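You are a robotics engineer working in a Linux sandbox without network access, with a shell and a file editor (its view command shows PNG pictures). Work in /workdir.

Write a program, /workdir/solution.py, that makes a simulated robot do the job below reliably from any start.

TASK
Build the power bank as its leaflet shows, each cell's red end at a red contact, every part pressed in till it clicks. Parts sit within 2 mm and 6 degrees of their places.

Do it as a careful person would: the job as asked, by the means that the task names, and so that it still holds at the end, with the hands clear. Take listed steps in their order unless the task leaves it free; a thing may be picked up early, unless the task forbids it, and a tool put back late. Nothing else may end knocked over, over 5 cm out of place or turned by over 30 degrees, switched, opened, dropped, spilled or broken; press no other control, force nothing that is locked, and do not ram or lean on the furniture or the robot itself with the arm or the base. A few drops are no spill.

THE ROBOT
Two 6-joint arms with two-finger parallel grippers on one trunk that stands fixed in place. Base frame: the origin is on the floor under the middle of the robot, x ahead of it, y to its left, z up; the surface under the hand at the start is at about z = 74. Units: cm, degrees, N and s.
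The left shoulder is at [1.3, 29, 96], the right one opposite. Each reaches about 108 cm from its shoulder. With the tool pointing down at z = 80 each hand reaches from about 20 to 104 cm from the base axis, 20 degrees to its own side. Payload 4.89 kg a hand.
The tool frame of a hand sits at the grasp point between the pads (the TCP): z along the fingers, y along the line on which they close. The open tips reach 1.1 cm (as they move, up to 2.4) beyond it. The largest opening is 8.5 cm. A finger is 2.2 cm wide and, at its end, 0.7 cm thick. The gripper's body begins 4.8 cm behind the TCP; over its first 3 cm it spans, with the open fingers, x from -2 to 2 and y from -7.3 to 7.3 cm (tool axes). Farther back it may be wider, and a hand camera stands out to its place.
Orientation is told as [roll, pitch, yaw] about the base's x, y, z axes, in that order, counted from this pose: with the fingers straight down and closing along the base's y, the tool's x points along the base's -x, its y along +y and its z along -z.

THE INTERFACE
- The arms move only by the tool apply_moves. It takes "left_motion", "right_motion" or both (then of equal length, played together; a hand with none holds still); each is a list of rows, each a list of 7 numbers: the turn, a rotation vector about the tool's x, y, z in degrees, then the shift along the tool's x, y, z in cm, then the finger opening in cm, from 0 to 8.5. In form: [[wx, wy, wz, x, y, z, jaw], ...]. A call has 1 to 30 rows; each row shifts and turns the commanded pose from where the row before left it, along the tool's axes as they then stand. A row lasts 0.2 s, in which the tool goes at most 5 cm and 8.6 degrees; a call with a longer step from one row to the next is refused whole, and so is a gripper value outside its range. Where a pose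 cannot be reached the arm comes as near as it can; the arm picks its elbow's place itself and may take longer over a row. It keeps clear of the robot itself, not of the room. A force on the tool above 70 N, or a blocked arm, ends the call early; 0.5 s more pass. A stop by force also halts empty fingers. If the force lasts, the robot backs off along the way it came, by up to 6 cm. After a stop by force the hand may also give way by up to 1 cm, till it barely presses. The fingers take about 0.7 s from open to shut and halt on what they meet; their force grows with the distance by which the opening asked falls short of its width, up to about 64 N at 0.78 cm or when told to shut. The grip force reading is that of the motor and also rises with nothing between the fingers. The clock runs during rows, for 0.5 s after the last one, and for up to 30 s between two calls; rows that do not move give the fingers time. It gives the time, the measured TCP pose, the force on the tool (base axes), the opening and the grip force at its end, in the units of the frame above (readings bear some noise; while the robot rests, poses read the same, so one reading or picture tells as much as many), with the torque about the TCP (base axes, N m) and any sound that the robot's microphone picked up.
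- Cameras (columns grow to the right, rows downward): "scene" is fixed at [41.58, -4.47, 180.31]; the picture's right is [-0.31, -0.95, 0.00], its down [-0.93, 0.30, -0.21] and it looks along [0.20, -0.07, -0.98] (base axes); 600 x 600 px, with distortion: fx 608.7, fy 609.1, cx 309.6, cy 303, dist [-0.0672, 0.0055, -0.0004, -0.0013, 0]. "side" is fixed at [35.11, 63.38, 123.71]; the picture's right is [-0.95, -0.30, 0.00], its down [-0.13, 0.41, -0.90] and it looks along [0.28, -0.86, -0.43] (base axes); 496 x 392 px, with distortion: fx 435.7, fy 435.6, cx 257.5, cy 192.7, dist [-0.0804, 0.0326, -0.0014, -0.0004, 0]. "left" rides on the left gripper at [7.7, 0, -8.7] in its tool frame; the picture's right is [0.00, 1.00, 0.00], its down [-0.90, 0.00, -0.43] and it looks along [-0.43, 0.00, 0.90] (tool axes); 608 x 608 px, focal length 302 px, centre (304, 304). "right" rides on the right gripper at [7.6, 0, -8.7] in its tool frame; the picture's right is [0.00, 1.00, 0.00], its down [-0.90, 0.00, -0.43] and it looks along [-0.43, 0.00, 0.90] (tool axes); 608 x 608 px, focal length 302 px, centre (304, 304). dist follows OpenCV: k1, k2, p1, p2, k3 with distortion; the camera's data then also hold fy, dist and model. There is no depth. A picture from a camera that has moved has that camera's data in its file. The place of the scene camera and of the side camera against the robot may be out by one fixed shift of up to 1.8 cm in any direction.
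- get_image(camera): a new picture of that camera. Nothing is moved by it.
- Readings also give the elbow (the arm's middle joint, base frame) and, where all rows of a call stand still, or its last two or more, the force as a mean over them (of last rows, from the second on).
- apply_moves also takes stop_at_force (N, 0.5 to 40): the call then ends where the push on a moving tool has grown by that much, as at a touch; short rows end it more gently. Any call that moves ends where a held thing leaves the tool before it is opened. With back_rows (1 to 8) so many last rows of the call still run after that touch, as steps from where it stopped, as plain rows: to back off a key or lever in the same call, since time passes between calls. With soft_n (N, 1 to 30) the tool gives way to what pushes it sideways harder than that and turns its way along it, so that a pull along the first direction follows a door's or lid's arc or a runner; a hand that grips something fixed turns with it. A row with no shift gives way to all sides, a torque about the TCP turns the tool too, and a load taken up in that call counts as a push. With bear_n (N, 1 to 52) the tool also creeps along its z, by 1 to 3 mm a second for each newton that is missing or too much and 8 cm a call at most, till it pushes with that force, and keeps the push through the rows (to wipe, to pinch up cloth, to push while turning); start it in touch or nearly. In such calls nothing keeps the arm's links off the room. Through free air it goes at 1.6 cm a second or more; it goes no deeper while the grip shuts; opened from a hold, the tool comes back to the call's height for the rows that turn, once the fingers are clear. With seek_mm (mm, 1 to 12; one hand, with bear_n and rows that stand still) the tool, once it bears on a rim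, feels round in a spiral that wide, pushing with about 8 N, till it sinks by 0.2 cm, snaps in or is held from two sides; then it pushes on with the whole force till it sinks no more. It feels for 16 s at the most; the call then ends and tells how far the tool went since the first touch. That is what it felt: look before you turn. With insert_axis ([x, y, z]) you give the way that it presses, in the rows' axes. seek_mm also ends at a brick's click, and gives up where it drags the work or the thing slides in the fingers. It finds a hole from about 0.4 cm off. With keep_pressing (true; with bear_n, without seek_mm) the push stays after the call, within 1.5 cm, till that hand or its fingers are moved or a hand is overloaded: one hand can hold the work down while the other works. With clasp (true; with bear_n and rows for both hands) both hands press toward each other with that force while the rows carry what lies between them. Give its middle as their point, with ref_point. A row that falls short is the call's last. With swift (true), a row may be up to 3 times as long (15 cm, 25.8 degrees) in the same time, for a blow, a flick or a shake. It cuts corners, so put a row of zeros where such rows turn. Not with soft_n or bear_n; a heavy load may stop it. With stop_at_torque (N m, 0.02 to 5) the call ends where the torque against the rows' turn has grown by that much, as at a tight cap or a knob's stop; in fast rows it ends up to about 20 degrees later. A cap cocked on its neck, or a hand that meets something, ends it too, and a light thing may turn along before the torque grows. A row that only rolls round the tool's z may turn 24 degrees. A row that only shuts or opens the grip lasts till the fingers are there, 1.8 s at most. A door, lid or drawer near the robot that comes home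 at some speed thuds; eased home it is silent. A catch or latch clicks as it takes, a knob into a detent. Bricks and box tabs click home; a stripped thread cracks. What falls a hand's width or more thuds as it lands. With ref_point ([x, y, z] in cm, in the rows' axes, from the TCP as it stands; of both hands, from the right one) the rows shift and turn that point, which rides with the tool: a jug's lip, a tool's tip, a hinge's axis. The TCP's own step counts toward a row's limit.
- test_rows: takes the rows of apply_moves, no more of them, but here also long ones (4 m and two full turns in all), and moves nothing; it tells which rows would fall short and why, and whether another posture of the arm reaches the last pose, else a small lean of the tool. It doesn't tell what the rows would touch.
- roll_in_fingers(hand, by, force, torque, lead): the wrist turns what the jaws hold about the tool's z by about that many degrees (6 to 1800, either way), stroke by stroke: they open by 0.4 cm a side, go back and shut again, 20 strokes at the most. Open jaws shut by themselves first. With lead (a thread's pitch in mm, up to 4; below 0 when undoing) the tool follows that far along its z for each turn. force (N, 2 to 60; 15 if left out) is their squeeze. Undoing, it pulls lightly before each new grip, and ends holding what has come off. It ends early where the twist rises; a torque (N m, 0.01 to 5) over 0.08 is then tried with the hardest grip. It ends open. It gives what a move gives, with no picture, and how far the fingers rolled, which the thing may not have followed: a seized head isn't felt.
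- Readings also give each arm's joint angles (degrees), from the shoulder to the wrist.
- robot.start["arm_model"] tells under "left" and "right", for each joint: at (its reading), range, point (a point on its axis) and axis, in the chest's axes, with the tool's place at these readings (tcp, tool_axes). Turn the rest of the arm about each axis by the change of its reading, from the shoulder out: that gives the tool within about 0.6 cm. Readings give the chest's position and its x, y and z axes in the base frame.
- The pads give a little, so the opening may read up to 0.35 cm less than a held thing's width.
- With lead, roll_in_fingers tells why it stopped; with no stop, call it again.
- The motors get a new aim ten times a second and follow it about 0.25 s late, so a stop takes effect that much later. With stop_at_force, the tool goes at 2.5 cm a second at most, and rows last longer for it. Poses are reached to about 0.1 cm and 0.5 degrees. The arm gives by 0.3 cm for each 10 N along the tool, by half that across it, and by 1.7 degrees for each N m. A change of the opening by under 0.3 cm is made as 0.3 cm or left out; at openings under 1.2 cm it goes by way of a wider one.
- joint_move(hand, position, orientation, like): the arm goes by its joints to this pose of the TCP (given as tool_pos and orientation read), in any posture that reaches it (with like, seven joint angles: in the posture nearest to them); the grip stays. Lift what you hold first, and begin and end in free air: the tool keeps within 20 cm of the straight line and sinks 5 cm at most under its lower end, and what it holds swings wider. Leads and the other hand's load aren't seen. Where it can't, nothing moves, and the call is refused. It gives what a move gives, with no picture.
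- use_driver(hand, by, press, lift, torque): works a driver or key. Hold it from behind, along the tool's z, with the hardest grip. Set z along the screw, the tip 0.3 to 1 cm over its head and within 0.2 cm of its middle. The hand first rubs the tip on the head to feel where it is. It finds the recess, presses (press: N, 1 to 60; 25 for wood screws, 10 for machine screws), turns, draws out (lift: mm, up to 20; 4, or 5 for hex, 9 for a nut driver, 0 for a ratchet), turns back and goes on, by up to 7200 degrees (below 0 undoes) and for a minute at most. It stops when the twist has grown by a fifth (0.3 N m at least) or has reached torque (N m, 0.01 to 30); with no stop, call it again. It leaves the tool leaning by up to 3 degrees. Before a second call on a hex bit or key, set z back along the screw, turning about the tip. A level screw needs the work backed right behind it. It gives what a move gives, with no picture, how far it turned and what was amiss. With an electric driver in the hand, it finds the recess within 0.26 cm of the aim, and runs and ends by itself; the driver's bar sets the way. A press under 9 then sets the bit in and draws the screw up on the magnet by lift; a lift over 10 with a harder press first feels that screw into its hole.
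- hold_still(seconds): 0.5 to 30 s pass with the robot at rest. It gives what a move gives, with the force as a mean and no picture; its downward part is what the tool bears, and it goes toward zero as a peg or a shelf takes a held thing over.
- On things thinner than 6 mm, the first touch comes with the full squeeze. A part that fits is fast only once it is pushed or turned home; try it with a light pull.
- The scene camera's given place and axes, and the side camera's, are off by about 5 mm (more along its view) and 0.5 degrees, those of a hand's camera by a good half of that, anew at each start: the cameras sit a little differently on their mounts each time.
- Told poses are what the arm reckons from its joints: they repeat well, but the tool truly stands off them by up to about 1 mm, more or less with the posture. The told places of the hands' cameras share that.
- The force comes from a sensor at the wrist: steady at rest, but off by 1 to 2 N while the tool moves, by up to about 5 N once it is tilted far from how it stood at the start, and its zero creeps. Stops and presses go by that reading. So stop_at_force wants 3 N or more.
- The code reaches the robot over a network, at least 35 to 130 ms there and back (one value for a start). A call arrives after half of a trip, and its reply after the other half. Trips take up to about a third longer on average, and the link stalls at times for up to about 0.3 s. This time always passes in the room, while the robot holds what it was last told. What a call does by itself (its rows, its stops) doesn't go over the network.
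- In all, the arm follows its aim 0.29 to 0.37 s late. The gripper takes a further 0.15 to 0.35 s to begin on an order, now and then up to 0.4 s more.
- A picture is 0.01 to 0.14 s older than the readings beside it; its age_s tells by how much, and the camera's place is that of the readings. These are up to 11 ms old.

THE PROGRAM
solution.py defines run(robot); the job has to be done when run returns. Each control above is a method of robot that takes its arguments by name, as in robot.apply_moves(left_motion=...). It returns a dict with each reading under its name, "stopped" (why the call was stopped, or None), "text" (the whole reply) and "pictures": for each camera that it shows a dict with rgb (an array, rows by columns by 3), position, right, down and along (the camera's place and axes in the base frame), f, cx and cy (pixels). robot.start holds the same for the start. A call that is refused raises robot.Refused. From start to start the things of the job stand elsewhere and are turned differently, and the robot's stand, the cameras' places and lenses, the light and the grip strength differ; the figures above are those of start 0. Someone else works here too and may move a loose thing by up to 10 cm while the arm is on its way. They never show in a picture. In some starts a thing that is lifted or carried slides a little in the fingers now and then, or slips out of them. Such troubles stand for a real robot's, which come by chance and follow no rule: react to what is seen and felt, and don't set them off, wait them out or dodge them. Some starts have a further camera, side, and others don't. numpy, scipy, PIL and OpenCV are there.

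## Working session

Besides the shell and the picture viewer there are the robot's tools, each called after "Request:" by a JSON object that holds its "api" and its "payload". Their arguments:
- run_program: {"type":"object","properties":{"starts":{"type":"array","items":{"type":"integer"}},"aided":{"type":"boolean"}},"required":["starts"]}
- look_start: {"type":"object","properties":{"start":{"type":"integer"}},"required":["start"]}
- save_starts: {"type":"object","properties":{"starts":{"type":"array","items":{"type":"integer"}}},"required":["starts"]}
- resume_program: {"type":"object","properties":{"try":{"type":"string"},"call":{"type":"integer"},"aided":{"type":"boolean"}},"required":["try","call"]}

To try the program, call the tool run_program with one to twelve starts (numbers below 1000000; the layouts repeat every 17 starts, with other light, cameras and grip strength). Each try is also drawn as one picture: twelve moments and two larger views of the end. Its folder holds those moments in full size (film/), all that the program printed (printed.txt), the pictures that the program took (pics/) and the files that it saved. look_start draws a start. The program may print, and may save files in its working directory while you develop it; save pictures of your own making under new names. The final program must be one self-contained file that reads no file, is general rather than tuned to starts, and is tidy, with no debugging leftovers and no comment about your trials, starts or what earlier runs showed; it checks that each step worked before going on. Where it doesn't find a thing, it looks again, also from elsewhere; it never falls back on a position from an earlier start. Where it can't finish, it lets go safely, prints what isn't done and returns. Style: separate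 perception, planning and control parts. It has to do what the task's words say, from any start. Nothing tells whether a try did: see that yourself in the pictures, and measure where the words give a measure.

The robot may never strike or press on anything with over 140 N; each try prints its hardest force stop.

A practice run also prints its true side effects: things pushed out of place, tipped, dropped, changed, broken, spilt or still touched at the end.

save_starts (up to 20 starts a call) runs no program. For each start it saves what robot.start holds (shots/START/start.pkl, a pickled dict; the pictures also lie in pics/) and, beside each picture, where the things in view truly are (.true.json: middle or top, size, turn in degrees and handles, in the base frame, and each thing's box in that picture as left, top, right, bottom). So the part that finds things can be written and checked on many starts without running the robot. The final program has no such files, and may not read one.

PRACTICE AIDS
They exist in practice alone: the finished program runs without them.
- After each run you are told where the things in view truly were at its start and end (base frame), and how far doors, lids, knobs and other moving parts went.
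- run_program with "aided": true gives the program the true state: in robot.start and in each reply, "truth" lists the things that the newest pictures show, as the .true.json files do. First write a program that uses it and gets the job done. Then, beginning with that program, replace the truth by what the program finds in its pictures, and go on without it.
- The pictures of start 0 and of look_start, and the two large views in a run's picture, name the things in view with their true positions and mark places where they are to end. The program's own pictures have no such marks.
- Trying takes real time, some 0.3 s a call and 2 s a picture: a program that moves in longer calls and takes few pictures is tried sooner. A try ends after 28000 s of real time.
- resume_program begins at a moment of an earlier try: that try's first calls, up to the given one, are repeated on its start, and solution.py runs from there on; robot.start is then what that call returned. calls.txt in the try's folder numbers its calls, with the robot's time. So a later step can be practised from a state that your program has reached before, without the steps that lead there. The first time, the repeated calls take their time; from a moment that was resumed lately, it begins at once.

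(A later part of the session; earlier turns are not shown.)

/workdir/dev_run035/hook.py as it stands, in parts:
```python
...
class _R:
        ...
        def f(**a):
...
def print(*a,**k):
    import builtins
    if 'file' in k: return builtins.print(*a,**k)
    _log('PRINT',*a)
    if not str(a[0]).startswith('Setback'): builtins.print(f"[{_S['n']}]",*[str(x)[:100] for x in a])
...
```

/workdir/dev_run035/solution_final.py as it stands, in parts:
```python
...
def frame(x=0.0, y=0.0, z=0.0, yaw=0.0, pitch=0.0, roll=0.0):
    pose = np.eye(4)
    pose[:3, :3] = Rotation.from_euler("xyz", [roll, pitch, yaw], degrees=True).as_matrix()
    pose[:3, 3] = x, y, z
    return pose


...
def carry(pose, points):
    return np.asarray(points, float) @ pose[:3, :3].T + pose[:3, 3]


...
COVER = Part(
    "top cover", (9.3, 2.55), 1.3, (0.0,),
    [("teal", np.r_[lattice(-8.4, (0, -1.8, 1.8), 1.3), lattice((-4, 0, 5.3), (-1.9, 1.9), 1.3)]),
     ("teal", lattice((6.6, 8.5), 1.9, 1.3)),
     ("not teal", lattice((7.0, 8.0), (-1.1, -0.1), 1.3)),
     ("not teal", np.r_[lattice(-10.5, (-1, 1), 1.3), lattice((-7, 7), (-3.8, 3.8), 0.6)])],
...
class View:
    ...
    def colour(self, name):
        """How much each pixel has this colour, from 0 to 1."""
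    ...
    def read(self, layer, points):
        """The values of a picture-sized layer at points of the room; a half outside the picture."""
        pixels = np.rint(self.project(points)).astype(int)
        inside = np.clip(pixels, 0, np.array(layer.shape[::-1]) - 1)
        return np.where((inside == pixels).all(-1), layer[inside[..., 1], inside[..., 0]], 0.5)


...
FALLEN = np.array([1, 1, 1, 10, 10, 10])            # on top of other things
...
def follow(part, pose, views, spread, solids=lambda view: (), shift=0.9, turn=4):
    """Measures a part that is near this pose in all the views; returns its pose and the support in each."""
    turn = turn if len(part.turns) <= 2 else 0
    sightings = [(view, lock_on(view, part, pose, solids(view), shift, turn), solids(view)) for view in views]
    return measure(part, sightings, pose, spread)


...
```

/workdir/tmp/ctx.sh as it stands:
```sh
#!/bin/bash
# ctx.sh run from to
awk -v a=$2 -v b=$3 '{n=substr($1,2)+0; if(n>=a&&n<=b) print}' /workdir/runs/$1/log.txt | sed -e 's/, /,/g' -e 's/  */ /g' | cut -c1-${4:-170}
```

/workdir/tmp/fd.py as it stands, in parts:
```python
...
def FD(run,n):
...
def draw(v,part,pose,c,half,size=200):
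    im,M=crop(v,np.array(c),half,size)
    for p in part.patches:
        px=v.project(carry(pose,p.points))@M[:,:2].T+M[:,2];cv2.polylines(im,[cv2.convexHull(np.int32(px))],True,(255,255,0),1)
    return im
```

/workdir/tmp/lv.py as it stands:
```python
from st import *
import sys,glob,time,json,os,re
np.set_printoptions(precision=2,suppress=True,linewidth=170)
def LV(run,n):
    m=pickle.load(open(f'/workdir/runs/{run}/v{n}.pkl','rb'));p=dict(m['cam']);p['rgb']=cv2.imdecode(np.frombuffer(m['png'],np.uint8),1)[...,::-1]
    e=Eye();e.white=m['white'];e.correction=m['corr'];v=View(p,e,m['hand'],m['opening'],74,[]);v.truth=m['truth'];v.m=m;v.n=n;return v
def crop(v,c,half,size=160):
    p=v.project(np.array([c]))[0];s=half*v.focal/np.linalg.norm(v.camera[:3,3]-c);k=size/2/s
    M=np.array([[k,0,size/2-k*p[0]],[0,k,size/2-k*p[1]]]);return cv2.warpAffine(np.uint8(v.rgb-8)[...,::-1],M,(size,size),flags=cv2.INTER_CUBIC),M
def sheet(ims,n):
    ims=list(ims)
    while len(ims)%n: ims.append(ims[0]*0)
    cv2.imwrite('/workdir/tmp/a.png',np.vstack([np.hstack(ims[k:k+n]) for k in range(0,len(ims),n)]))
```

```bash
cd /workdir && sed -n 118,490p dev/p3_planning.py
```

```text
            known += [("white", face) for face in faces
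                      if len(face) and (self.layer()[0] is WHITE or view.sees(face.mean(0)[None], self.built_solids())[0])]
        if self.layer()[0] is GREY:
            known += [("black", carry(self.bank, oblong(0, 0, *GREY.half, (2.4, self.height()))))]
        if self.layer()[0] is COVER:
            known += [("shaded", carry(self.bank, oblong(PORT_X, WINDOW_Y, 1.5, 1.3, self.height())))]
        return known

    def lies(self, part):
        """The heights and tilts at which a fallen part is looked for right side up."""
        table, top = self.room.table, self.height()
        if part in (CELL, FUSE, BUTTON):
            return []
        if part.skin:
            levels = (0, *part.rests, top) if part is PANE else np.arange(0.15, top + 0.5, 0.8)
            return [frame(z=table + level) for level in levels]
        tilts = [frame(roll=roll) for roll in range(-56, 57, 14)] + [frame(pitch=pitch) for pitch in (-12, -6, 6, 12)]
        return [frame(z=table + top), *(raised(tilt, table - carry(tilt, lattice(*part.box().T))[:, 2].min()) for tilt in tilts)]

    def find(self, part, views, near, radius):
        """Where the views seem to show the stray part, as (quality, pose), best first; it can't lie inside others."""
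        built = self.built_solids()
        results = [(quality * (0.3 if part.skin and distance_to(built, [part.middle(raised(pose, 0.2))]) == 0 else 1), pose)
                   for quality, pose in find_fallen(part, views, near, radius, self.room, self.lies(part), self.colours, built)]
        return distinct(results, 1.5)

    def bank_under(self, part, pose):
        """A shell that has entered its seat hides the bank but moves with it, and so tells where it is."""
        for step in LEAFLET:
            if step.part is part and part.is_shell and apart(pose, self.bank) < 1 and tilt_of(pose) < 1.5:
                if abs(pose[2, 3] - self.seat(step)[2, 3]) < step.release:
                    self.bank = frame(*pose[:2, 3], self.bank[2, 3], yaw_of(pose))

    def seat_under(self, part, pose):
        """The open step in whose seat a part lies ready to be pressed, or None."""
        steps = [step for step in LEAFLET if step not in self.done and step.part is part and self.bank is not None]
        for step, turn in product(steps, part.turns):
            offset = inverse(self.seat(step)) @ pose @ frame(yaw=turn)
            if (step.seat[2, 3] == steps[0].seat[2, 3] and np.all(np.abs(offset[:3, 3]) < [0.2, 0.35, step.release + 0.1])
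                    and abs(yaw_of(offset)) < 16 / max(1, part.half[0]) and tilt_of(offset) < 11):
                return step
        return None

    def revise(self, part, old, *new):
        """Puts new knowledge of a loose part in place of the old."""
        self.loose[part] = [*new, *(pose for pose in self.loose.get(part, [])
                                    if pose is not old and all(apart(pose, other) > 1.2 for other in new))]

    def clearings(self, part, around, but=None):
        """Bare places for a part near a point, lengthwise across the robot's front, the best first."""
        others = self.loose_solids(but) + self.bank_solids()
        length, width = np.maximum(part.half, 2.5)
        footprint = lattice(np.linspace(-length, length, 13), (-width, 0, width), 0.5)
        surround = lattice(np.linspace(-length - 1.7, length + 1.7, 15), np.linspace(-width - 2.4, width + 2.4, 7), 0.5)

        def merit(site):
            return (3 * min(distance_to(others, carry(site, footprint)), 4.5) - apart(site, frame(*around)) / 4
                    + 20 * self.room.is_bare(carry(site, surround)).mean())

        sites = [frame(around[0] + x, around[1] + y, self.room.table, -90) for x in range(-8, 13) for y in range(-12, 15, 2)]
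        return sorted(sites, key=merit, reverse=True)

    def ways_out(self, part, pose, shifts):
        """Those of the shifts that slide a part along the table past the known things, the most freeing first."""
        others = [(place, box + [[0.3, 0.3, -5], [-0.3, -0.3, 5]]) for place, box in self.loose_solids() + self.bank_solids()]
        points, middle = carry(pose, part.surface[::3]), part.middle(pose)
        least = min(distance_to(others, points), 0.8) - 0.1
        if points[:, 2].min() > self.room.table + 0.6 or distance_to(others, [middle]) == 0:
            return []

        def merit(shift):
            way = np.concatenate([points + share * shift for share in (0.5, 1)] + [ring(2, [0]) + middle + shift])
            return min(distance_to(others, [middle + shift]), 7) + 10 * self.room.is_bare(way).mean() - np.linalg.norm(shift) / 8

        shifts = [shift for shift in shifts if self.room.holds(points + shift).all()
                  and all(distance_to(others, points + share * shift) > least for share in (0.1, 0.3, 0.6, 1))]
        return sorted(shifts, key=merit, reverse=True)


class Reach:
    """What one arm can reach in the room, from the lengths of its links."""
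    SPAN, SIDE_STEP, WRIST, HAND, GIRTH = 80.5, 13.4, 10.0, 24.2, 7.5

    def __init__(self, start, side, room):
        self.shoulder = np.add(start["chest position"], start["arm_model"][side]["point"][0])
        self.inward, self.room = 1 if side == "right" else -1, room
        self.park = frame(74, self.shoulder[1] + 4 * self.inward, room.table + 36)

    def heading(self, hand):
        x, y, _ = carry(hand, (0, 0, self.HAND)) - self.shoulder
        return np.degrees(np.arctan2(y, x) - self.inward * np.arcsin(min(1, self.SIDE_STEP / np.hypot(x, y))))

    def wound(self, hand):
        """The hand's yaw as the wrist comes to it without passing its stop."""
        heading = self.heading(hand)
        return heading + wrapped(yaw_of(hand) - heading)

    def allows(self, hand, points=hand_points(5)):
        """Whether the hand can be at this pose, with the arm and these points of it clear of the room."""
        across = frame(yaw=self.heading(hand))[:3, 1]
        outward = np.cross(across, hand[:3, 2])
        outward /= np.linalg.norm(outward)
        wrist = carry(hand, (0, 0, self.HAND)) - self.WRIST * outward - self.inward * self.SIDE_STEP * across
        points = carry(hand, points)
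        return (np.linalg.norm(wrist - self.shoulder) < self.SPAN and outward @ hand[:3, 0] > np.cos(np.radians(163))
                and min(wrist[1] - self.GIRTH, points[:, 1].min() - 0.3) > self.room.wall
                and wrist[2] - self.GIRTH > self.room.table + LOOSE_TOP + 2
                and not self.room.behind_leaflet(points, 0.5).any())

    def between(self, start, goal, stride=4.5, sweep=8.0):
        """Poses along the straight way, near enough together for one row each."""
        first, last = (np.r_[pose[:3, 3], self.wound(pose), pitch_of(pose), roll_of(pose)] for pose in (start, goal))
        span = last - first
        count = int(max(np.linalg.norm(span[:3]) / stride, np.abs(span[3:]).sum() / sweep)) + 1
        return [frame(*(first + span * k / count)) for k in range(1, count + 1)]

    def route(self, start, goal, level, points):
        """Corners of a way on which these points of the hand and its load stay above a level."""
        ends = [raised(pose, max(0, level - carry(pose, points)[:, 2].min())) for pose in (start, goal)]
        leave, arrive = (frame(0.4 * (58 - pose[0, 3]), 0.4 * (-12 - pose[1, 3]), 2) @ pose for pose in ends)
        righted = [levelled(raised(pose, 2)) for pose in (leave, arrive)]
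        for middle in ([], [leave], [arrive], [leave, arrive], righted):
            corners = [ends[0], *middle, ends[1]]
            poses = [pose for pair in zip(corners, corners[1:]) for pose in self.between(*pair)]
            if all(self.allows(pose, points) for pose in poses[1:-1]):
                break
        return [*corners, goal]


# ---------------------------------------------------------------- grasps for seating

@dataclass(eq=False)
class Grasp:
    pose: np.ndarray            # the part's pose, under the turn in which it will be seated
    hand: np.ndarray            # the hand's pose relative to the part
    opening: float
    cost: float
    grazes: bool                # the fingertips come down to what the part lies on


def holds_on(part):
    """Poses of the hand relative to a part with which it can be seated, as (cost, pose), the plainest first."""
    shifts = (0, -2, 2, -4, 4) if part.is_shell else (0,)
    holds = []
    for flip, shift, pitch in product((0, 180), shifts, (0,) if part is CELL else (0, -12, 12, -24, 24)):
        drop = 1.1 * np.sin(np.radians(abs(pitch)))
        level = max(part.tip_level, min(part.bottom + 0.25, part.tip_level) + drop)
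        if level < part.top - 0.15:
            hand = frame(part.grip_shift + shift, 0, level, flip, pitch) @ frame(z=fingertip(part.width))
            holds.append((flip / 300 + abs(shift) / 2 + abs(pitch) / 5, hand))
    return sorted(holds, key=lambda hold: hold[0])


def plan_grasp(reach, now, part, pose, seat, relief, doubt=lambda hand, opening: 0):
    """The best grasp on a part with which this arm can also bring it to its seat, or None.

    `doubt` gives further costs for a pose of the hand.
    """
    best = None
    for cost, hand in holds_on(part):
        if best and cost > best.cost:
            break
        if not reach.allows(seat @ hand):
            continue
        for turn, margin in product(part.turns, (part.margin, 0.7)):
            turned, opening = pose @ frame(yaw=turn), part.width + margin
            place = turned @ hand
            leeway = relief.leeway(place, opening, part.width)
            if leeway > -0.2 and all(reach.allows(raised(place, lift), hand_points(opening)) for lift in (0, 6)):
                winding = sum(abs(reach.wound(place) - reach.wound(other)) for other in (now, seat @ hand))
                crossing = max(0, reach.inward * place[1, 3] - 12)
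                total = (cost + winding / 500 + 2 * relief.crowds(place, opening) + 5 * max(0, -leeway) + crossing / 4
                         + part.margin - margin + doubt(place, opening))
                if not best or total < best.cost:
                    best = Grasp(turned, hand, opening, total, leeway < 0.1)
    return best


def plan_drag(reach, part, pose):
    """How to hook a part that lies along the wall and draw it out: (opening, first pose, last pose) or None."""
    opening = float(np.clip(2 * part.half[0] - 2, 0, 8))
    facing = levelled(pose) @ frame(yaw=90 if pose[0, 0] < 0 else -90)
    way = next((way for way in range(2, 18) if reach.allows(frame(*pose[:3, 3] + (0, way, 3)))), None)
    for (flip, pitch), shift in product(((0, -27), (0, -32), (180, 45), (180, 52)), (0, -0.35, 0.35)):
        lean = np.radians(abs(pitch))
        behind = part.half[1] + 0.3 + 1.1 * np.cos(lean) + (part.top - part.bottom) * np.tan(lean)
        tips = facing @ frame(behind, shift * opening, part.bottom + 0.25 + 1.1 * np.sin(lean), flip, pitch)
        hook = tips @ frame(z=fingertip(opening))
        if way and reach.allows(hook, hand_points(opening)):
            return opening, hook, frame(y=way + 2.5) @ hook
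    return None


# ---------------------------------------------------------------- righting a fallen part

@dataclass(eq=False)
class Pinch:
    hand: np.ndarray            # the hand's pose in the room
    width: float
    opening: float
    lean: float                 # the hand's pitch when it puts the part down again
    cost: float
    grazes: bool


def closings(part, pose):
    """Attitudes of a hand over a part, each with the angle between its closing line and the part's nearest axis."""
    axes = np.concatenate([(pose @ frame(yaw=turn))[:3, :3].T for turn in part.turns])
    angles = {(round(np.degrees(np.arctan2(-x, y))), round(share * np.clip(np.degrees(np.arcsin(z)), -26, 26)))
              for x, y, z in [*axes, *-axes, *ring(1, [0])[::2]] if abs(z) < 0.9 for share in (0, 1)}
    attitudes = [frame(yaw=yaw, roll=roll) for yaw, roll in sorted(angles)]
    return [(attitude, np.degrees(np.arccos(min(1, np.abs(axes @ attitude[:3, 1]).max())))) for attitude in attitudes]


def bite(points):
    """Where fingers around x = 0 meet these points: (middle, width, level up to which they hold), or None."""
    across = points[np.abs(points[:, 0]) < 1.25, 1]
    if not len(across):
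        return None
    sides = [points[(np.abs(points[:, 0]) < 0.9) & (np.abs(points[:, 1] - y) < 0.03), 2] for y in (across.min(), across.max())]
    if min(map(len, sides)) == 0:
        return None
    return (across.min() + across.max()) / 2, np.ptp(across), min((side.mean() + side.max()) / 2 for side in sides)


def best_lean(part, grip, opening):
    """The hand's pitch at which a held part is best put down to bring it nearer to upright, and the cost.

    A fuse can't stand, so it is laid flat. The button topples unless it stands straight, but it will do on its side.
    """
    leans = np.arange(-25, 66, 5)
    ups = np.c_[-np.sin(np.radians(leans)), 0 * leans, np.cos(np.radians(leans))]
    tilt = np.degrees(np.arccos(np.clip(np.abs(ups @ grip[:3, 0]) if part is FUSE else ups @ grip[:3, 2], -1, 1)))
    fall = (carry(grip, part.surface) @ ups.T).min(0) - (hand_points(round(opening, 1)) @ ups.T).min(0)
    scale = ([0, 6, 15, 75, 90, 105, 125], [0, 0.5, 5, 5, 2, 4, 12]) if part is BUTTON else ([0, 50, 70, 95, 115], [0, 2, 4, 4, 12])
    cost = np.interp(tilt, *scale) + 3 * np.maximum(fall + 0.1, 0) + np.abs(leans) / 60
    return leans[np.argmin(cost)], cost.min()


def pinches(part, pose, relief, doubt):
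    """Ways to take hold of a part however it lies, the best first.

    Only the head of a fuse gives a hold; if need be, a finger comes down on its blades.
    """
    points, found = carry(pose, part.surface[part.skin.colours == "red"] if part is FUSE else part.surface), []
    for (attitude, skew), pitch in product(closings(part, pose), (0, -10, -20, -30, 15, 30)):
        base = frame(*points.mean(0)) @ attitude @ frame(pitch=pitch)
        on_blades = part is FUSE and abs(base[:3, 1] @ pose[:3, 2]) > 0.4
        local = carry(inverse(base), points)
        span = min(np.ptp(local[:, 0]) / 2 + 0.5, 8)
        for share, margin in product(np.linspace(-1, 1, 11), (1.4, 0.8, 0.5, 0.3)):
            middle, width, level = bite(local - [share * span, 0, 0]) or (0, np.inf, 0)
            if width + margin > 8.5:
                continue
            hand = base @ frame(share * span, middle, level + fingertip(width))
            leeway = relief.leeway(hand, width + margin, width)
            depth = min(leeway, 0.6)
            if depth > -0.05:
                hand = raised(hand, -max(depth, 0.15))
                lean, cost = best_lean(part, inverse(hand) @ pose, width)
                cost += (skew / 8 + np.interp(depth, [-0.05, 0.15, 0.6], [6, 1.8, 0]) + share ** 2 + abs(pitch) / 25
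                         + abs(roll_of(attitude)) / 40 + 1 / margin + relief.crowds(hand, width + margin)
                         + 2 * on_blades + doubt(hand, width + margin))
                found.append(Pinch(hand, width, width + margin, lean, cost, on_blades or leeway < depth + 0.1))
    return sorted(found, key=lambda pinch: pinch.cost)


def plan_put_down(reach, part, grip, lean, sites, relief):
    """A pose of the hand, leaning so much, at which it or its load touches the table at one of these sites."""
    load = carry(grip, part.surface)
    points = np.r_[hand_points(4), load]
    for site, yaw in product(sites[:40], reach.inward * np.array([-90, 90] if part.is_shell else [-45, 0, -75, 45, 75])):
        hand = frame(yaw=yaw, pitch=lean)
        x, y, _ = site[:3, 3] - carry(hand, load).mean(0)
        hand = frame(x, y, site[2, 3] - carry(hand, points)[:, 2].min()) @ hand
        if reach.allows(hand) and all(relief.clearance(carry(hand, points) + shift) > -0.1 for shift in ring(0.8, [0])[::8]):
            return hand
    return None


def plan_push(reach, part, pose, shifts, relief, doubt):
    """A pose of the shut hand behind a part and its stroke for the first of these shifts that it can make, or None."""
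    points, middle, run_up = carry(pose, part.surface), part.middle(pose), 0.5
    for shift, turn in product(shifts, (-90, 90)):
        ahead = shift / np.linalg.norm(shift)
        x, y, _ = middle + ahead * (np.min((points - middle) @ ahead) - 0.7 - run_up)
        hand = frame(x, y, points[:, 2].min() + fingertip(0), np.degrees(np.arctan2(ahead[1], ahead[0])) + turn)
        stroke = shift + run_up * ahead
        way = [frame(*share * stroke) @ hand for share in np.linspace(0, 1, 9)]
        if doubt(hand, 0) < 1 and all(reach.allows(place) and relief.leeway(place, 0.4, 0) > -0.5 for place in way):
            return hand, stroke
    return None


def by_its_foot(part, pose):
    """The pose of a part that lies about on its side, made quite so, and a pose of the hand that leaves its head free."""
    depth, level, width = part.foot
    heading = np.degrees(np.arctan2(-pose[1, 2], -pose[0, 2]))
    lying = frame(*carry(pose, part.skin.core), heading, -90) @ frame(*-part.skin.core)
    return lying, lying @ frame(-depth, 0, level, 180, -90) @ frame(z=fingertip(width))


def meeting(table, right, left):
    """The pose of a part at which both hands, posed like this relative to it, lean equally to their own sides."""
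    up, across = right[:3, 2] + left[:3, 2], left[:3, 2] - right[:3, 2]
    up, across = up / np.linalg.norm(up), across / np.linalg.norm(across)
    pose = frame(57, 0, table + 9)
    pose[:3, :3] = np.cross(across, up), across, up
    return pose


# ---------------------------------------------------------------- viewpoints

def top_view(reach, part, hand, level):
    """A pose above a grasp from which the camera looks down on the part, the fingertips above this level."""
    above = raised(hand, level + 2.4 - hand[2, 3])
    forward = levelled(hand)[:3, 0]
    options = [(3, 5), (0, 6), (-4, 8)] if part.is_shell else [(7, 0), (4, 2), (0, 4), (-4, 6)]
    poses = [frame(*(ahead * forward + [0, 0, rise])) @ above for ahead, rise in options]
    return next((pose for pose in poses if reach.allows(pose)), raised(above, 3))


def seat_views(part, bank, over, now, thorough):
    """Poses from which the camera sees the seat past a held part, given the pose right over the seat."""
    if part is CELL:
        x, y, _ = carry(inverse(bank), over[:3, 3])
        ahead = 3 * np.sign(over[:3, 0] @ bank[:3, 0]) - x
        shifts = [bank[:3, :2] @ (ahead, side - y) for side in (-6.5, 6.5)]
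    else:
        shifts = [side * levelled(over)[:3, 1] for side in (-7.5, 7.5)]
    sides = sorted((frame(*shift) @ over for shift in shifts), key=lambda pose: apart(pose, now))
    if part is CELL or part.is_shell:
        return sides if thorough or part.is_shell else sides[:1]
    return [*sides, over] if thorough else [over]


def calibration_views(shell):
    """Hand poses turned and tilted about a shell, which reveal how the camera is mounted."""
    stations = [(-4, 5, 0, 0, 0), (4, -5, 0, 18, 0), (3, 3, 45, 0, 20), (-5, 0, 90, -12, 0), (5, 0, 90, 22, 0),
                (0, -3, 135, 0, -20), (-3, -5, 180, 0, 0), (0, 5, 180, 0, 0)]
    return [shell @ frame(x, y, 1, *attitude) @ frame(4, 0, 9) for x, y, *attitude in stations]


def survey_views(side, table, again):
    """Poses from which one hand's camera takes in its half of the table; others each time."""
    y = (-33 if side == "right" else 9) + (0, 4, -2)[again % 3]
    return [frame(x + (0, -4, 3)[again % 3], y, table + 24) for x in (52, 77)]


def search_places(table, bank, now):
    """Places beside the bank and all over the table around which a lost part is looked for, the nearest first."""
    places = [frame(x, y, table) for x in (40, 57, 75) for y in (-36, -18, 0, 18)]
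    if bank is not None:
        places += [bank @ frame(x, y) for x, y in product((-6, 6), repeat=2)]
    return sorted(places, key=lambda place: apart(place, now))


def views_around(reach, now, place, height, solids):
    """Up to three poses, the TCP this high above a place, from which the camera sees it past the solids if it can."""
    def merit(poses):
        return sum(1 - 0.6 * hidden(carry(pose, CAMERA), [place], solids)[0] for pose in poses)

    spread = max((height + 9) / 15, 1.35)
    options = [[frame(*place, yaw) @ frame(-CAMERA[0] - spread * x, spread * y, height)
                for x, y in ((10, 0), (0, 8), (0, -8))] for yaw in (yaw_of(now), 0, -90, 90, 180)]
    return max(([pose for pose in poses if reach.allows(pose) and pose[0, 3] > 30] for poses in options), key=merit)
```

```bash
cd /workdir && python3 tmp/ev2.py 038_start123 | cut -c1-900; python3 tmp/ev2.py 038_start125 | tail -1 | cut -c1-900; cat tmp/sv.py | cut -c1-200; cd tmp; python3 sv.py 038_start124:610,663 038_start129:779,849 038_start127:607
```

```text
== 038_start123
 lay_out_shell  [0-52]: 18:SLIP 36:F1.9(58.1,-13.8,74.8)t0/0e0.2 
 0 cell [85-137]: 93:SLIP 111:F1.1(66.7,-0.2,75.4)t0/15e0.0 
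 3 cell [195-276]: 203:SLIP 222:F1.0(60.5,-14.8,74.9)t0/5e7.6 226:aside0 F1.3(55.4,-2.4,74.9)t0/0e13.7 
 5 grey middle shell [305--1]: 312:INJ 331:F1.8(47.,-19.8,76.3)t8/8e0.1 338:SLIP F- 360:survey F- F- F- F- F1.6(55.9,-20.2,75.2)t0/180e8.1 407:"grey middle shell has left fingers" F- 429:survey F- F- F- F- F- F- F- F- F- F- F- F- ...+21
 14 top cover [701--1]: 710:INJ 729:F1.8(45.1,-15.,74.6)t0/0e0.1 741:INJ F- 765:survey F- F- F- F- F- F- F- F- F- F- F- F- F- F- F- F- 879:survey 879:"no top cover is to be had" 894:survey F- ...+26
"""sv.py RUN:N[,N] ... : crops of the views of a find around the true place of the part"""
from lv import *
NM={'white bottom shell':'white bottom','grey middle shell':'grey middle','cell':'lithium','torch module':'torch','control board':'control','fuse':'fuse','display':'charge','top cover':'top cover','wi
ims=[];half=float(os.environ.get('H',3));size=int(os.environ.get('S',250))
for a in sys.argv[1:]:
    R,ns=a.split(':')
    for n in ns.split(','):
        fs=sorted(int(re.findall(r'find(\d+)',x)[-1]) for x in glob.glob(f'../runs/{R}/find*.pkl'));n=min(fs,key=lambda k:abs(k-int(n)))
        d=pickle.load(open(f'../runs/{R}/find{n}.pkl','rb'));vs=[LV(R,k) for k in d['views']]
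        c=[t for v in vs for t in v.truth if NM[d['part']] in t['name']]
        t=min(c,key=lambda t:np.linalg.norm(np.array(t['centre'])-d['near'])) if c else dict(centre=d['near'],tilt=None,yaw=None)
        print(R,n,d['part'],np.round(t['centre'],2),t['tilt'],t['yaw'])
        ims+=[crop(v,np.array(t['centre']),half,size)[0] for v in vs]+[np.zeros((size,size,3),np.uint8)]*(3-len(vs))
sheet(ims,6)
038_start124 610 fuse [ 80.9 -22.5  75.3] 180 -87.0
038_start124 667 fuse [ 80.8 -19.7  74.7] 90 137.0
038_start129 779 display [ 71.1 -10.5  74.9] 180 44.0
038_start129 855 display [69.6 -9.  74.9] 180 45.0
038_start127 607 fuse [ 52.6 -15.7  77.6] 88 -145.0
```

View /workdir/tmp/a.png

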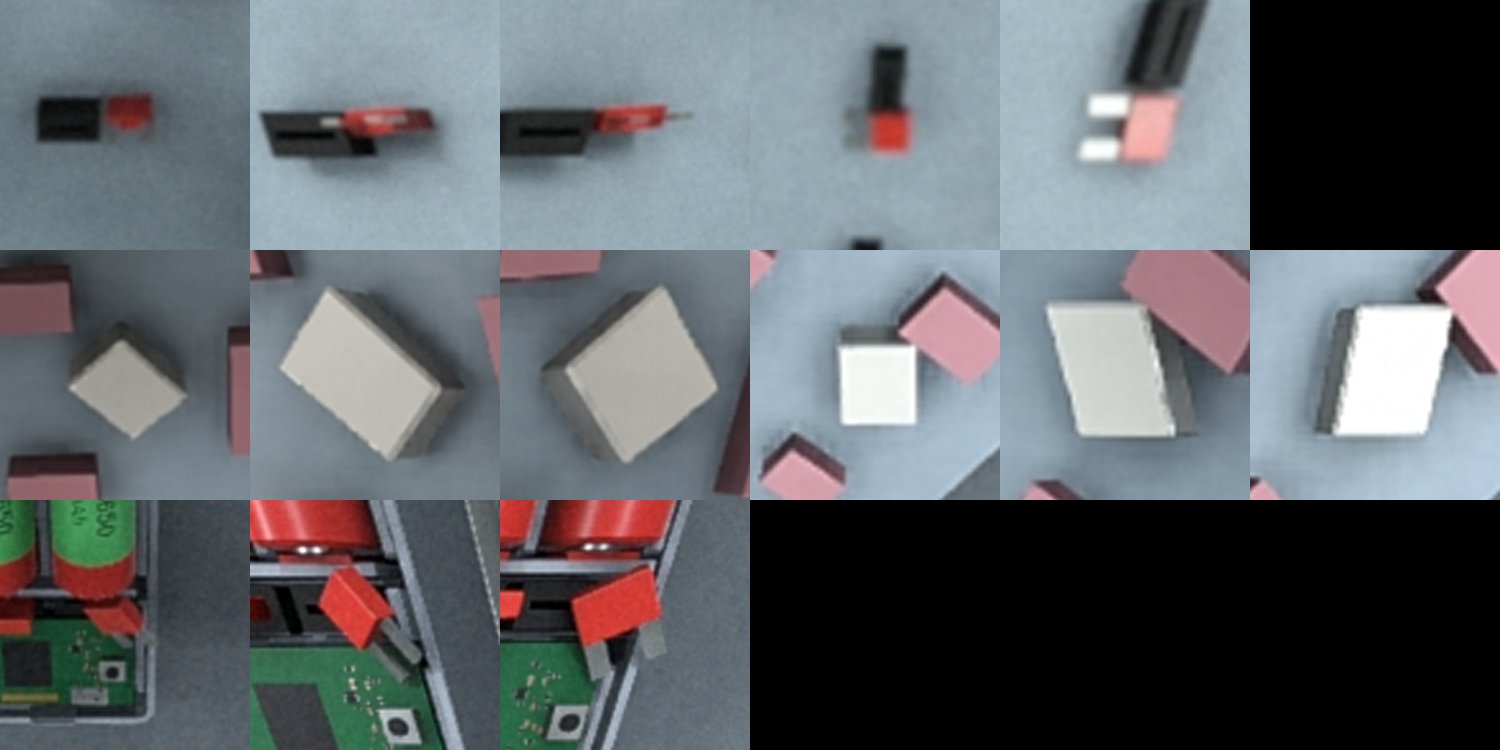

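```bash
cd /workdir && bash tmp/ctx.sh 038_start123 331 346 170 | grep -v "fit grey"; ls runs/038_start123/find3* runs/038_start125/find7*
```

```text
[331] FIND grey middle shell [327,329,331] 15s 1.82 [ 47. -19.8 76.3] t8 err [-0.05 -0.03 -0.04] 0.2 tilt 8
[332] r 6 [46.33,-19.84,81.08] [5.0,-5.7,-39.6] tip 5.49 F [1.2,-1.4,0.1] w 6.92 0.1 
[332] SEIZE grey middle shell (46.82,-19.84,77.99) y-39.8 p-5.5 r5.2 w5.10 grazes False doubt 0.4
[333] r 3 [46.84,-19.79,77.94] [5.4,-5.4,-39.6] tip 2.35 F [0.8,-0.2,0.3] w 6.92 0.0 
[334] r 3 [46.84,-19.79,77.95] [5.4,-5.4,-39.6] tip 1.92 F [0.9,-0.3,-0.3] w 5.08 19.1 
[335] r 3 [46.87,-19.83,79.43] [5.4,-5.4,-39.6] tip 3.40 F [0.2,0.6,-1.7] w 5.08 19.4 
[336] r 11 [48.42,-20.48,79.75] [-0.1,0.3,-88.3] tip 3.72 F [0.8,-0.2,-0.9] w 5.08 19.5 
[338] r 10 [61.24,-20.1,83.86] [-0.2,0.2,-88.3] tip 7.78 F [-0.2,0.3,0.0] w 4.81 0.0 stopped in row 7 (right hand): the held thing left the tool; the commanded pose is no
[338] PRINT Setback: the right arm stopped: stopped in row 7 (right hand): the held thing left the tool; the commanded pose is now the measured one
[339] l 2 [74.01,37.95,110.03] [0.2,-0.1,0.0] tip 33.73 F [0.1,0.4,-1.2] w 2.81 0.1 
[340] l 3 [74.01,37.95,112.55] [0.2,-0.1,0.0] tip 36.25 F [0.1,-0.5,-0.9] w 2.81 0.0 
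[341] l 2 [74.01,37.92,110.03] [0.2,-0.1,0.0] tip 33.73 F [0.1,0.1,-0.7] w 2.81 0.1 
[342] r 2 [61.25,-20.1,83.86] [-0.1,0.2,-88.2] tip 7.78 F [0.0,0.1,-0.2] w 4.81 0.1 
[343] r 3 [61.24,-20.1,83.86] [-0.1,0.2,-88.3] tip 8.07 F [-0.1,-0.1,-0.1] w 6.12 0.0 
[344] r 3 [61.26,-20.11,86.39] [-0.2,0.2,-88.3] tip 10.60 F [0.8,-0.6,-1.4] w 6.12 0.2 
[345] r 4 [60.92,-11.05,90.98] [-0.1,0.0,-88.3] tip 15.96 F [0.8,-0.5,-0.7] w 8.51 0.1 
runs/038_start123/find30.pkl
runs/038_start123/find325.pkl
runs/038_start123/find331.pkl
runs/038_start123/find350.pkl
runs/038_start123/find36.pkl
runs/038_start123/find366.pkl
runs/038_start123/find372.pkl
runs/038_start123/find378.pkl
runs/038_start123/find384.pkl
runs/038_start123/find390.pkl
runs/038_start123/find396.pkl
runs/038_start125/find723.pkl
runs/038_start125/find729.pkl
runs/038_start125/find755.pkl
runs/038_start125/find771.pkl
runs/038_start125/find775.pkl
runs/038_start125/find779.pkl
runs/038_start125/find783.pkl
runs/038_start125/find789.pkl
runs/038_start125/find793.pkl
runs/038_start125/find797.pkl
```

```bash
cd /workdir/tmp; H=13 S=330 python3 sv.py 038_start123:350 038_start125:755
```

```text
038_start123 350 grey middle shell [ 47.8 -20.4  75.2] 180 -88.0
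038_start125 755 top cover [ 33.9 -15.2  76.4] 51 -89.0
```

View /workdir/tmp/a.png

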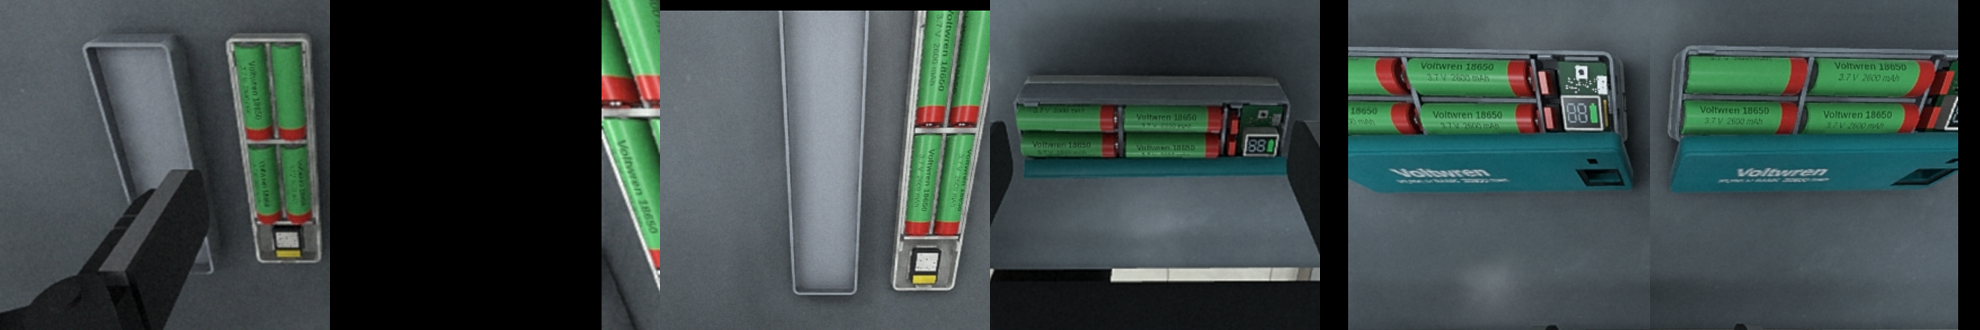

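```bash
cd /workdir
cat tmp/tf.py tmp/fd.py tmp/tp.py | cut -c1-330; sed -n 1,117p dev/p3_planning.py
```

```text
"""tf.py run:n,n ... offline re-run of Scene.find"""
from fd import *
def one(run,n):
    f=FD(run,n);t=f['truth'];t0=time.time();part=f['part']
    r=f['scene'].find(part,f['views'],np.array(f['near']),f['radius'])
    print(run[4:],n,part.name[:7],f"r{f['radius']}",f"true t{t['tilt']} {t['centre']}" if t else None,f'{time.time()-t0:.0f}s',' | '.join(f"{q:.2f} t{tilt_of(p):.0f} e{np.round(part.middle(p)-t['centre'],1) if t else ''}" for q,p in r[:2]),flush=True);return f,r
if __name__=='__main__':
    for a in sys.argv[1:]:
        run,ns=a.split(':')
        for n in ns.split(','): one(run if '_' in run else '030_start'+run,int(n))
from lv import *
def FD(run,n):
    f=pickle.load(open(f'/workdir/runs/{run}/find{n}.pkl','rb'));st=f['state'];sc=Scene();r=sc.room;sh=r.bare.shape;r.__dict__.update(st['room']);r.bare=np.unpackbits(r.bare)[:sh[0]*sh[1]].reshape(sh)>0
    P={s.part.name:s.part for s in LEAFLET};P[WHITE.name]=WHITE
    sc.loose={P[k]:v for k,v in st['loose'].items()};sc.bank=st['bank'];sc.done=[LEAFLET[k] for k in st['done']];sc.stray=f['stray']
    f['scene']=sc;f['part']=P[f['part']];f['views']=[LV(run,k) for k in f['views']]
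    key={'white bottom shell':'white bottom','grey middle shell':'grey middle','cell':'lithium','torch module':'torch','control board':'control','fuse':'fuse','display':'charge','top cover':'top cover','window pane':'pane','power button':'button'}[f['part'].name]
    c=[t for v in f['views'] for t in v.truth or [] if key in t['name']]
    f['truth']=min(c,key=lambda t:np.linalg.norm(np.subtract(t['centre'],f['near'])[:2])) if c else None
    return f
def draw(v,part,pose,c,half,size=200):
    im,M=crop(v,np.array(c),half,size)
    for p in part.patches:
        px=v.project(carry(pose,p.points))@M[:,:2].T+M[:,2];cv2.polylines(im,[cv2.convexHull(np.int32(px))],True,(255,255,0),1)
    return im
from fd import *
def show(run,n,k=4):
    fd=FD(run,n);sc=fd['scene'];part=fd['part'];pose=fd['res'][0][1];sc.stray=pose
    loc=inverse(sc.bank)@pose;print(run,n,part.name,'head',np.round(carry(loc,part.skin.core if part.skin else (0,0,0)),2),'z-axis',np.round(loc[:3,2],2),'x-axis',np.round(loc[:3,0],2))
    rel=sc.relief();t=time.time()
    P=pinches(part,pose,rel,lambda h,o:0)
    for p in P[:k]:
        h=inverse(sc.bank)@p.hand;print('   ',f'c{p.cost:.1f} w{p.width:.2f} o{p.opening:.2f} lean{p.lean} lee{rel.leeway(p.hand,p.opening,p.width):.2f}',f(h@frame(z=-fingertip(p.width))))
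    return fd,P
if __name__=='__main__':
    for a in sys.argv[1:]:
        run,ns=a.split(':')
        for n in ns.split(','): show(run if '_' in run else '030_start'+run,int(n))


# ===================================================================== Planning

LOOSE_TOP = 2.5     # no loose part stands higher above the table


def distance_to(solids, points):
    """How near the points come to the solids."""
    nearest = np.inf
    for pose, box in solids:
        local = carry(inverse(pose), points)
        nearest = min(nearest, np.linalg.norm(local - np.clip(local, *box), axis=-1).min())
    return nearest


@lru_cache(maxsize=256)
def hand_points(opening):
    """Points on the underside of the fingers, the gripper and its camera."""
    boxes = [*hand_blocks(opening), block((-10, -2.4), (-2.5, 2.5), (6.5, 12)), block((-3.8, 3.8), (-3, 3), (7.8, 18)),
             block((-5, 5), (-5, 5), (18, 30))]
    return np.concatenate([lattice(np.linspace(low[0], high[0], 8), np.linspace(low[1], high[1], 4), low[2])
                           for low, high in boxes])


class Relief:
    """How high the known things stand, as a map of the table."""
    CORNER, GRAIN, SIZE = np.array([10, -90]), 0.1, np.array([1000, 1500])

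    def __init__(self, solids, table):
        self.heights = np.full(self.SIZE[::-1], table, np.float32)
        for corners in sorted((carry(pose, lattice(*box.T)) for pose, box in solids), key=lambda at: at[:, 2].max()):
            cv2.fillConvexPoly(self.heights, cv2.convexHull(self.cells(corners)), corners[:, 2].max())

    def cells(self, points):
        return np.int32(np.clip(np.rint((points[:, :2] - self.CORNER) / self.GRAIN), 0, self.SIZE - 1))

    def clearance(self, points):
        x, y = self.cells(points).T
        return np.min(points[:, 2] - self.heights[y, x])

    def leeway(self, hand, opening, width):
        """How far a hand that closes from this opening to this width could still sink."""
        return min(self.clearance(carry(hand, hand_points(round(gap, 1)))) for gap in (opening, width))

    def crowds(self, hand, opening):
        """Whether something stands right beside the open fingers."""
        return self.clearance(carry(hand, hand_points(round(opening + 0.6, 1)) * [1.25, 1, 1])) < -0.25


class Scene:
    """What is built so far and where the other parts are believed to be."""

    def __init__(self):
        self.room = Room(TABLE)
        self.loose = {}             # for each kind of part its likely poses, the surest first
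        self.bank = None            # the pose of the bottom shell, once it lies on the building site
        self.done = []
        self.stray = None           # where the part in work is, unless it is at its first place or held for its seat

    def wanted(self):
        parts = [step.part for step in LEAFLET if step not in self.done]
        return Counter(parts if self.bank is not None else [WHITE, *parts])

    def seat(self, step):
        return self.bank @ step.seat

    def height(self):
        return max([WHITE.top] + [step.seat[2, 3] + step.part.top for step in self.done])

    def layer(self):
        """The topmost shell, its pose in the bank and the steps that are done in it."""
        part, seat, steps = WHITE, np.eye(4), []
        for step in self.done:
            part, seat, steps = (step.part, step.seat, []) if step.part in (GREY, COVER) else (part, seat, [*steps, step])
        return part, seat, steps

    def host(self):
        """The topmost shell as it looks now, and its pose in the bank."""
        part, seat, steps = self.layer()
        cells = np.array([step.seat[:3, 3] - seat[:3, 3] for step in steps if step.part is CELL])
        return replace(filled(part, cells), rests=(seat[2, 3],)), seat

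    def bank_solids(self, grow=0.0):
        if self.bank is None:
            return []
        return [(self.bank, replace(WHITE, top=self.height()).box(grow))]

    def built_solids(self):
        """The walls of the topmost shell and what is seated in it."""
        if self.bank is None:
            return []
        host, place = self.host()
        inside = [(self.seat(step), box) for step in self.layer()[2] if step.part is not CELL
                  for box in step.part.body or [step.part.box()]]
        return [(self.bank @ place, wall) for wall in host.walls or [host.box()]] + inside

    def loose_parts(self, but=None):
        wanted = self.wanted()
        others = wanted - Counter([] if self.stray is None else list(wanted)[:1])
        return [(part, pose) for part, poses in self.loose.items() for pose in poses[:others[part]] if pose is not but]

    def loose_solids(self, but=None):
        return [(pose, part.box()) for part, pose in self.loose_parts(but)]

    def relief(self, but=None):
        built = [(pose, box + [[-0.05, -0.05, 0], [0.05, 0.05, 0.05]]) for pose, box in self.built_solids()]
        return Relief(self.loose_solids(but) + built, self.room.table)

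    def colours(self, view):
        """Where the known things show their colours in a view, as (colour, points)."""
        things = self.loose_parts() + [(step.part, self.seat(step)) for step in self.layer()[2]]
        known = [(colour, carry(pose, 1.08 * part.skin.points[part.skin.colours == colour]))
                 for part, pose in things if part.skin for colour in set(part.skin.colours)]
        if self.bank is not None:
            corners = lattice(*WHITE.box(0.15).T)
            faces = [carry(self.bank, corners[side * corners[:, axis] > 0.5]) for axis in range(3) for side in (-1, 1)]
```

```bash
cd /workdir/tmp; cat > q1.py <<'E'
from fd import *
F=FD('038_start125',755);sc=F['scene'];t=F['truth'];print(np.round(F['near'],1),F['radius'],f(sc.bank))
for roll in (51,-51):
    P=frame(*t['centre'],t['yaw'],0,roll)@frame(z=-0.65)
    print(roll,[[round(float(v.read(v.colour(c),carry(P,p)).mean()),2) for c,p in COVER.signature] for v in F['views']])
    p,s=follow(COVER,P,F['views'],FALLEN);print(f(P),f(p),np.round(s,2))
    if roll==51: ims=[draw(v,COVER,p,t['centre'],12,400) for v in F['views']]
sheet(ims,3)
E
python3 q1.py; python3 tp.py 038_start127:607
```

```text
[ 37.7 -15.1  75. ] 12 (37.80,-14.98,74.02) y-91.1 p-0.0 r0.0
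51 [[0.78, 1.0, 0.0, 0.33], [0.94, 1.0, 0.25, 0.58], [1.0, 0.75, 0.0, 0.72]]
(34.41,-15.19,75.99) y-89.0 p-0.0 r51.0 (34.40,-15.15,75.94) y-89.5 p0.1 r52.0 [0.38 0.57 0.54]
-51 [[0.11, 0.0, 0.5, 1.0], [0.82, 1.0, 0.0, 0.83], [1.0, 1.0, 0.0, 1.0]]
(33.39,-15.21,75.99) y-89.0 p-0.0 r-51.0 (33.31,-15.01,76.94) y-89.0 p-3.3 r-57.0 [0.11 0.48 0.55]
038_start127 607 fuse head [5.52 1.59 3.62] z-axis [-0.84 -0.54  0.06] x-axis [-0.29  0.36 -0.88]
```

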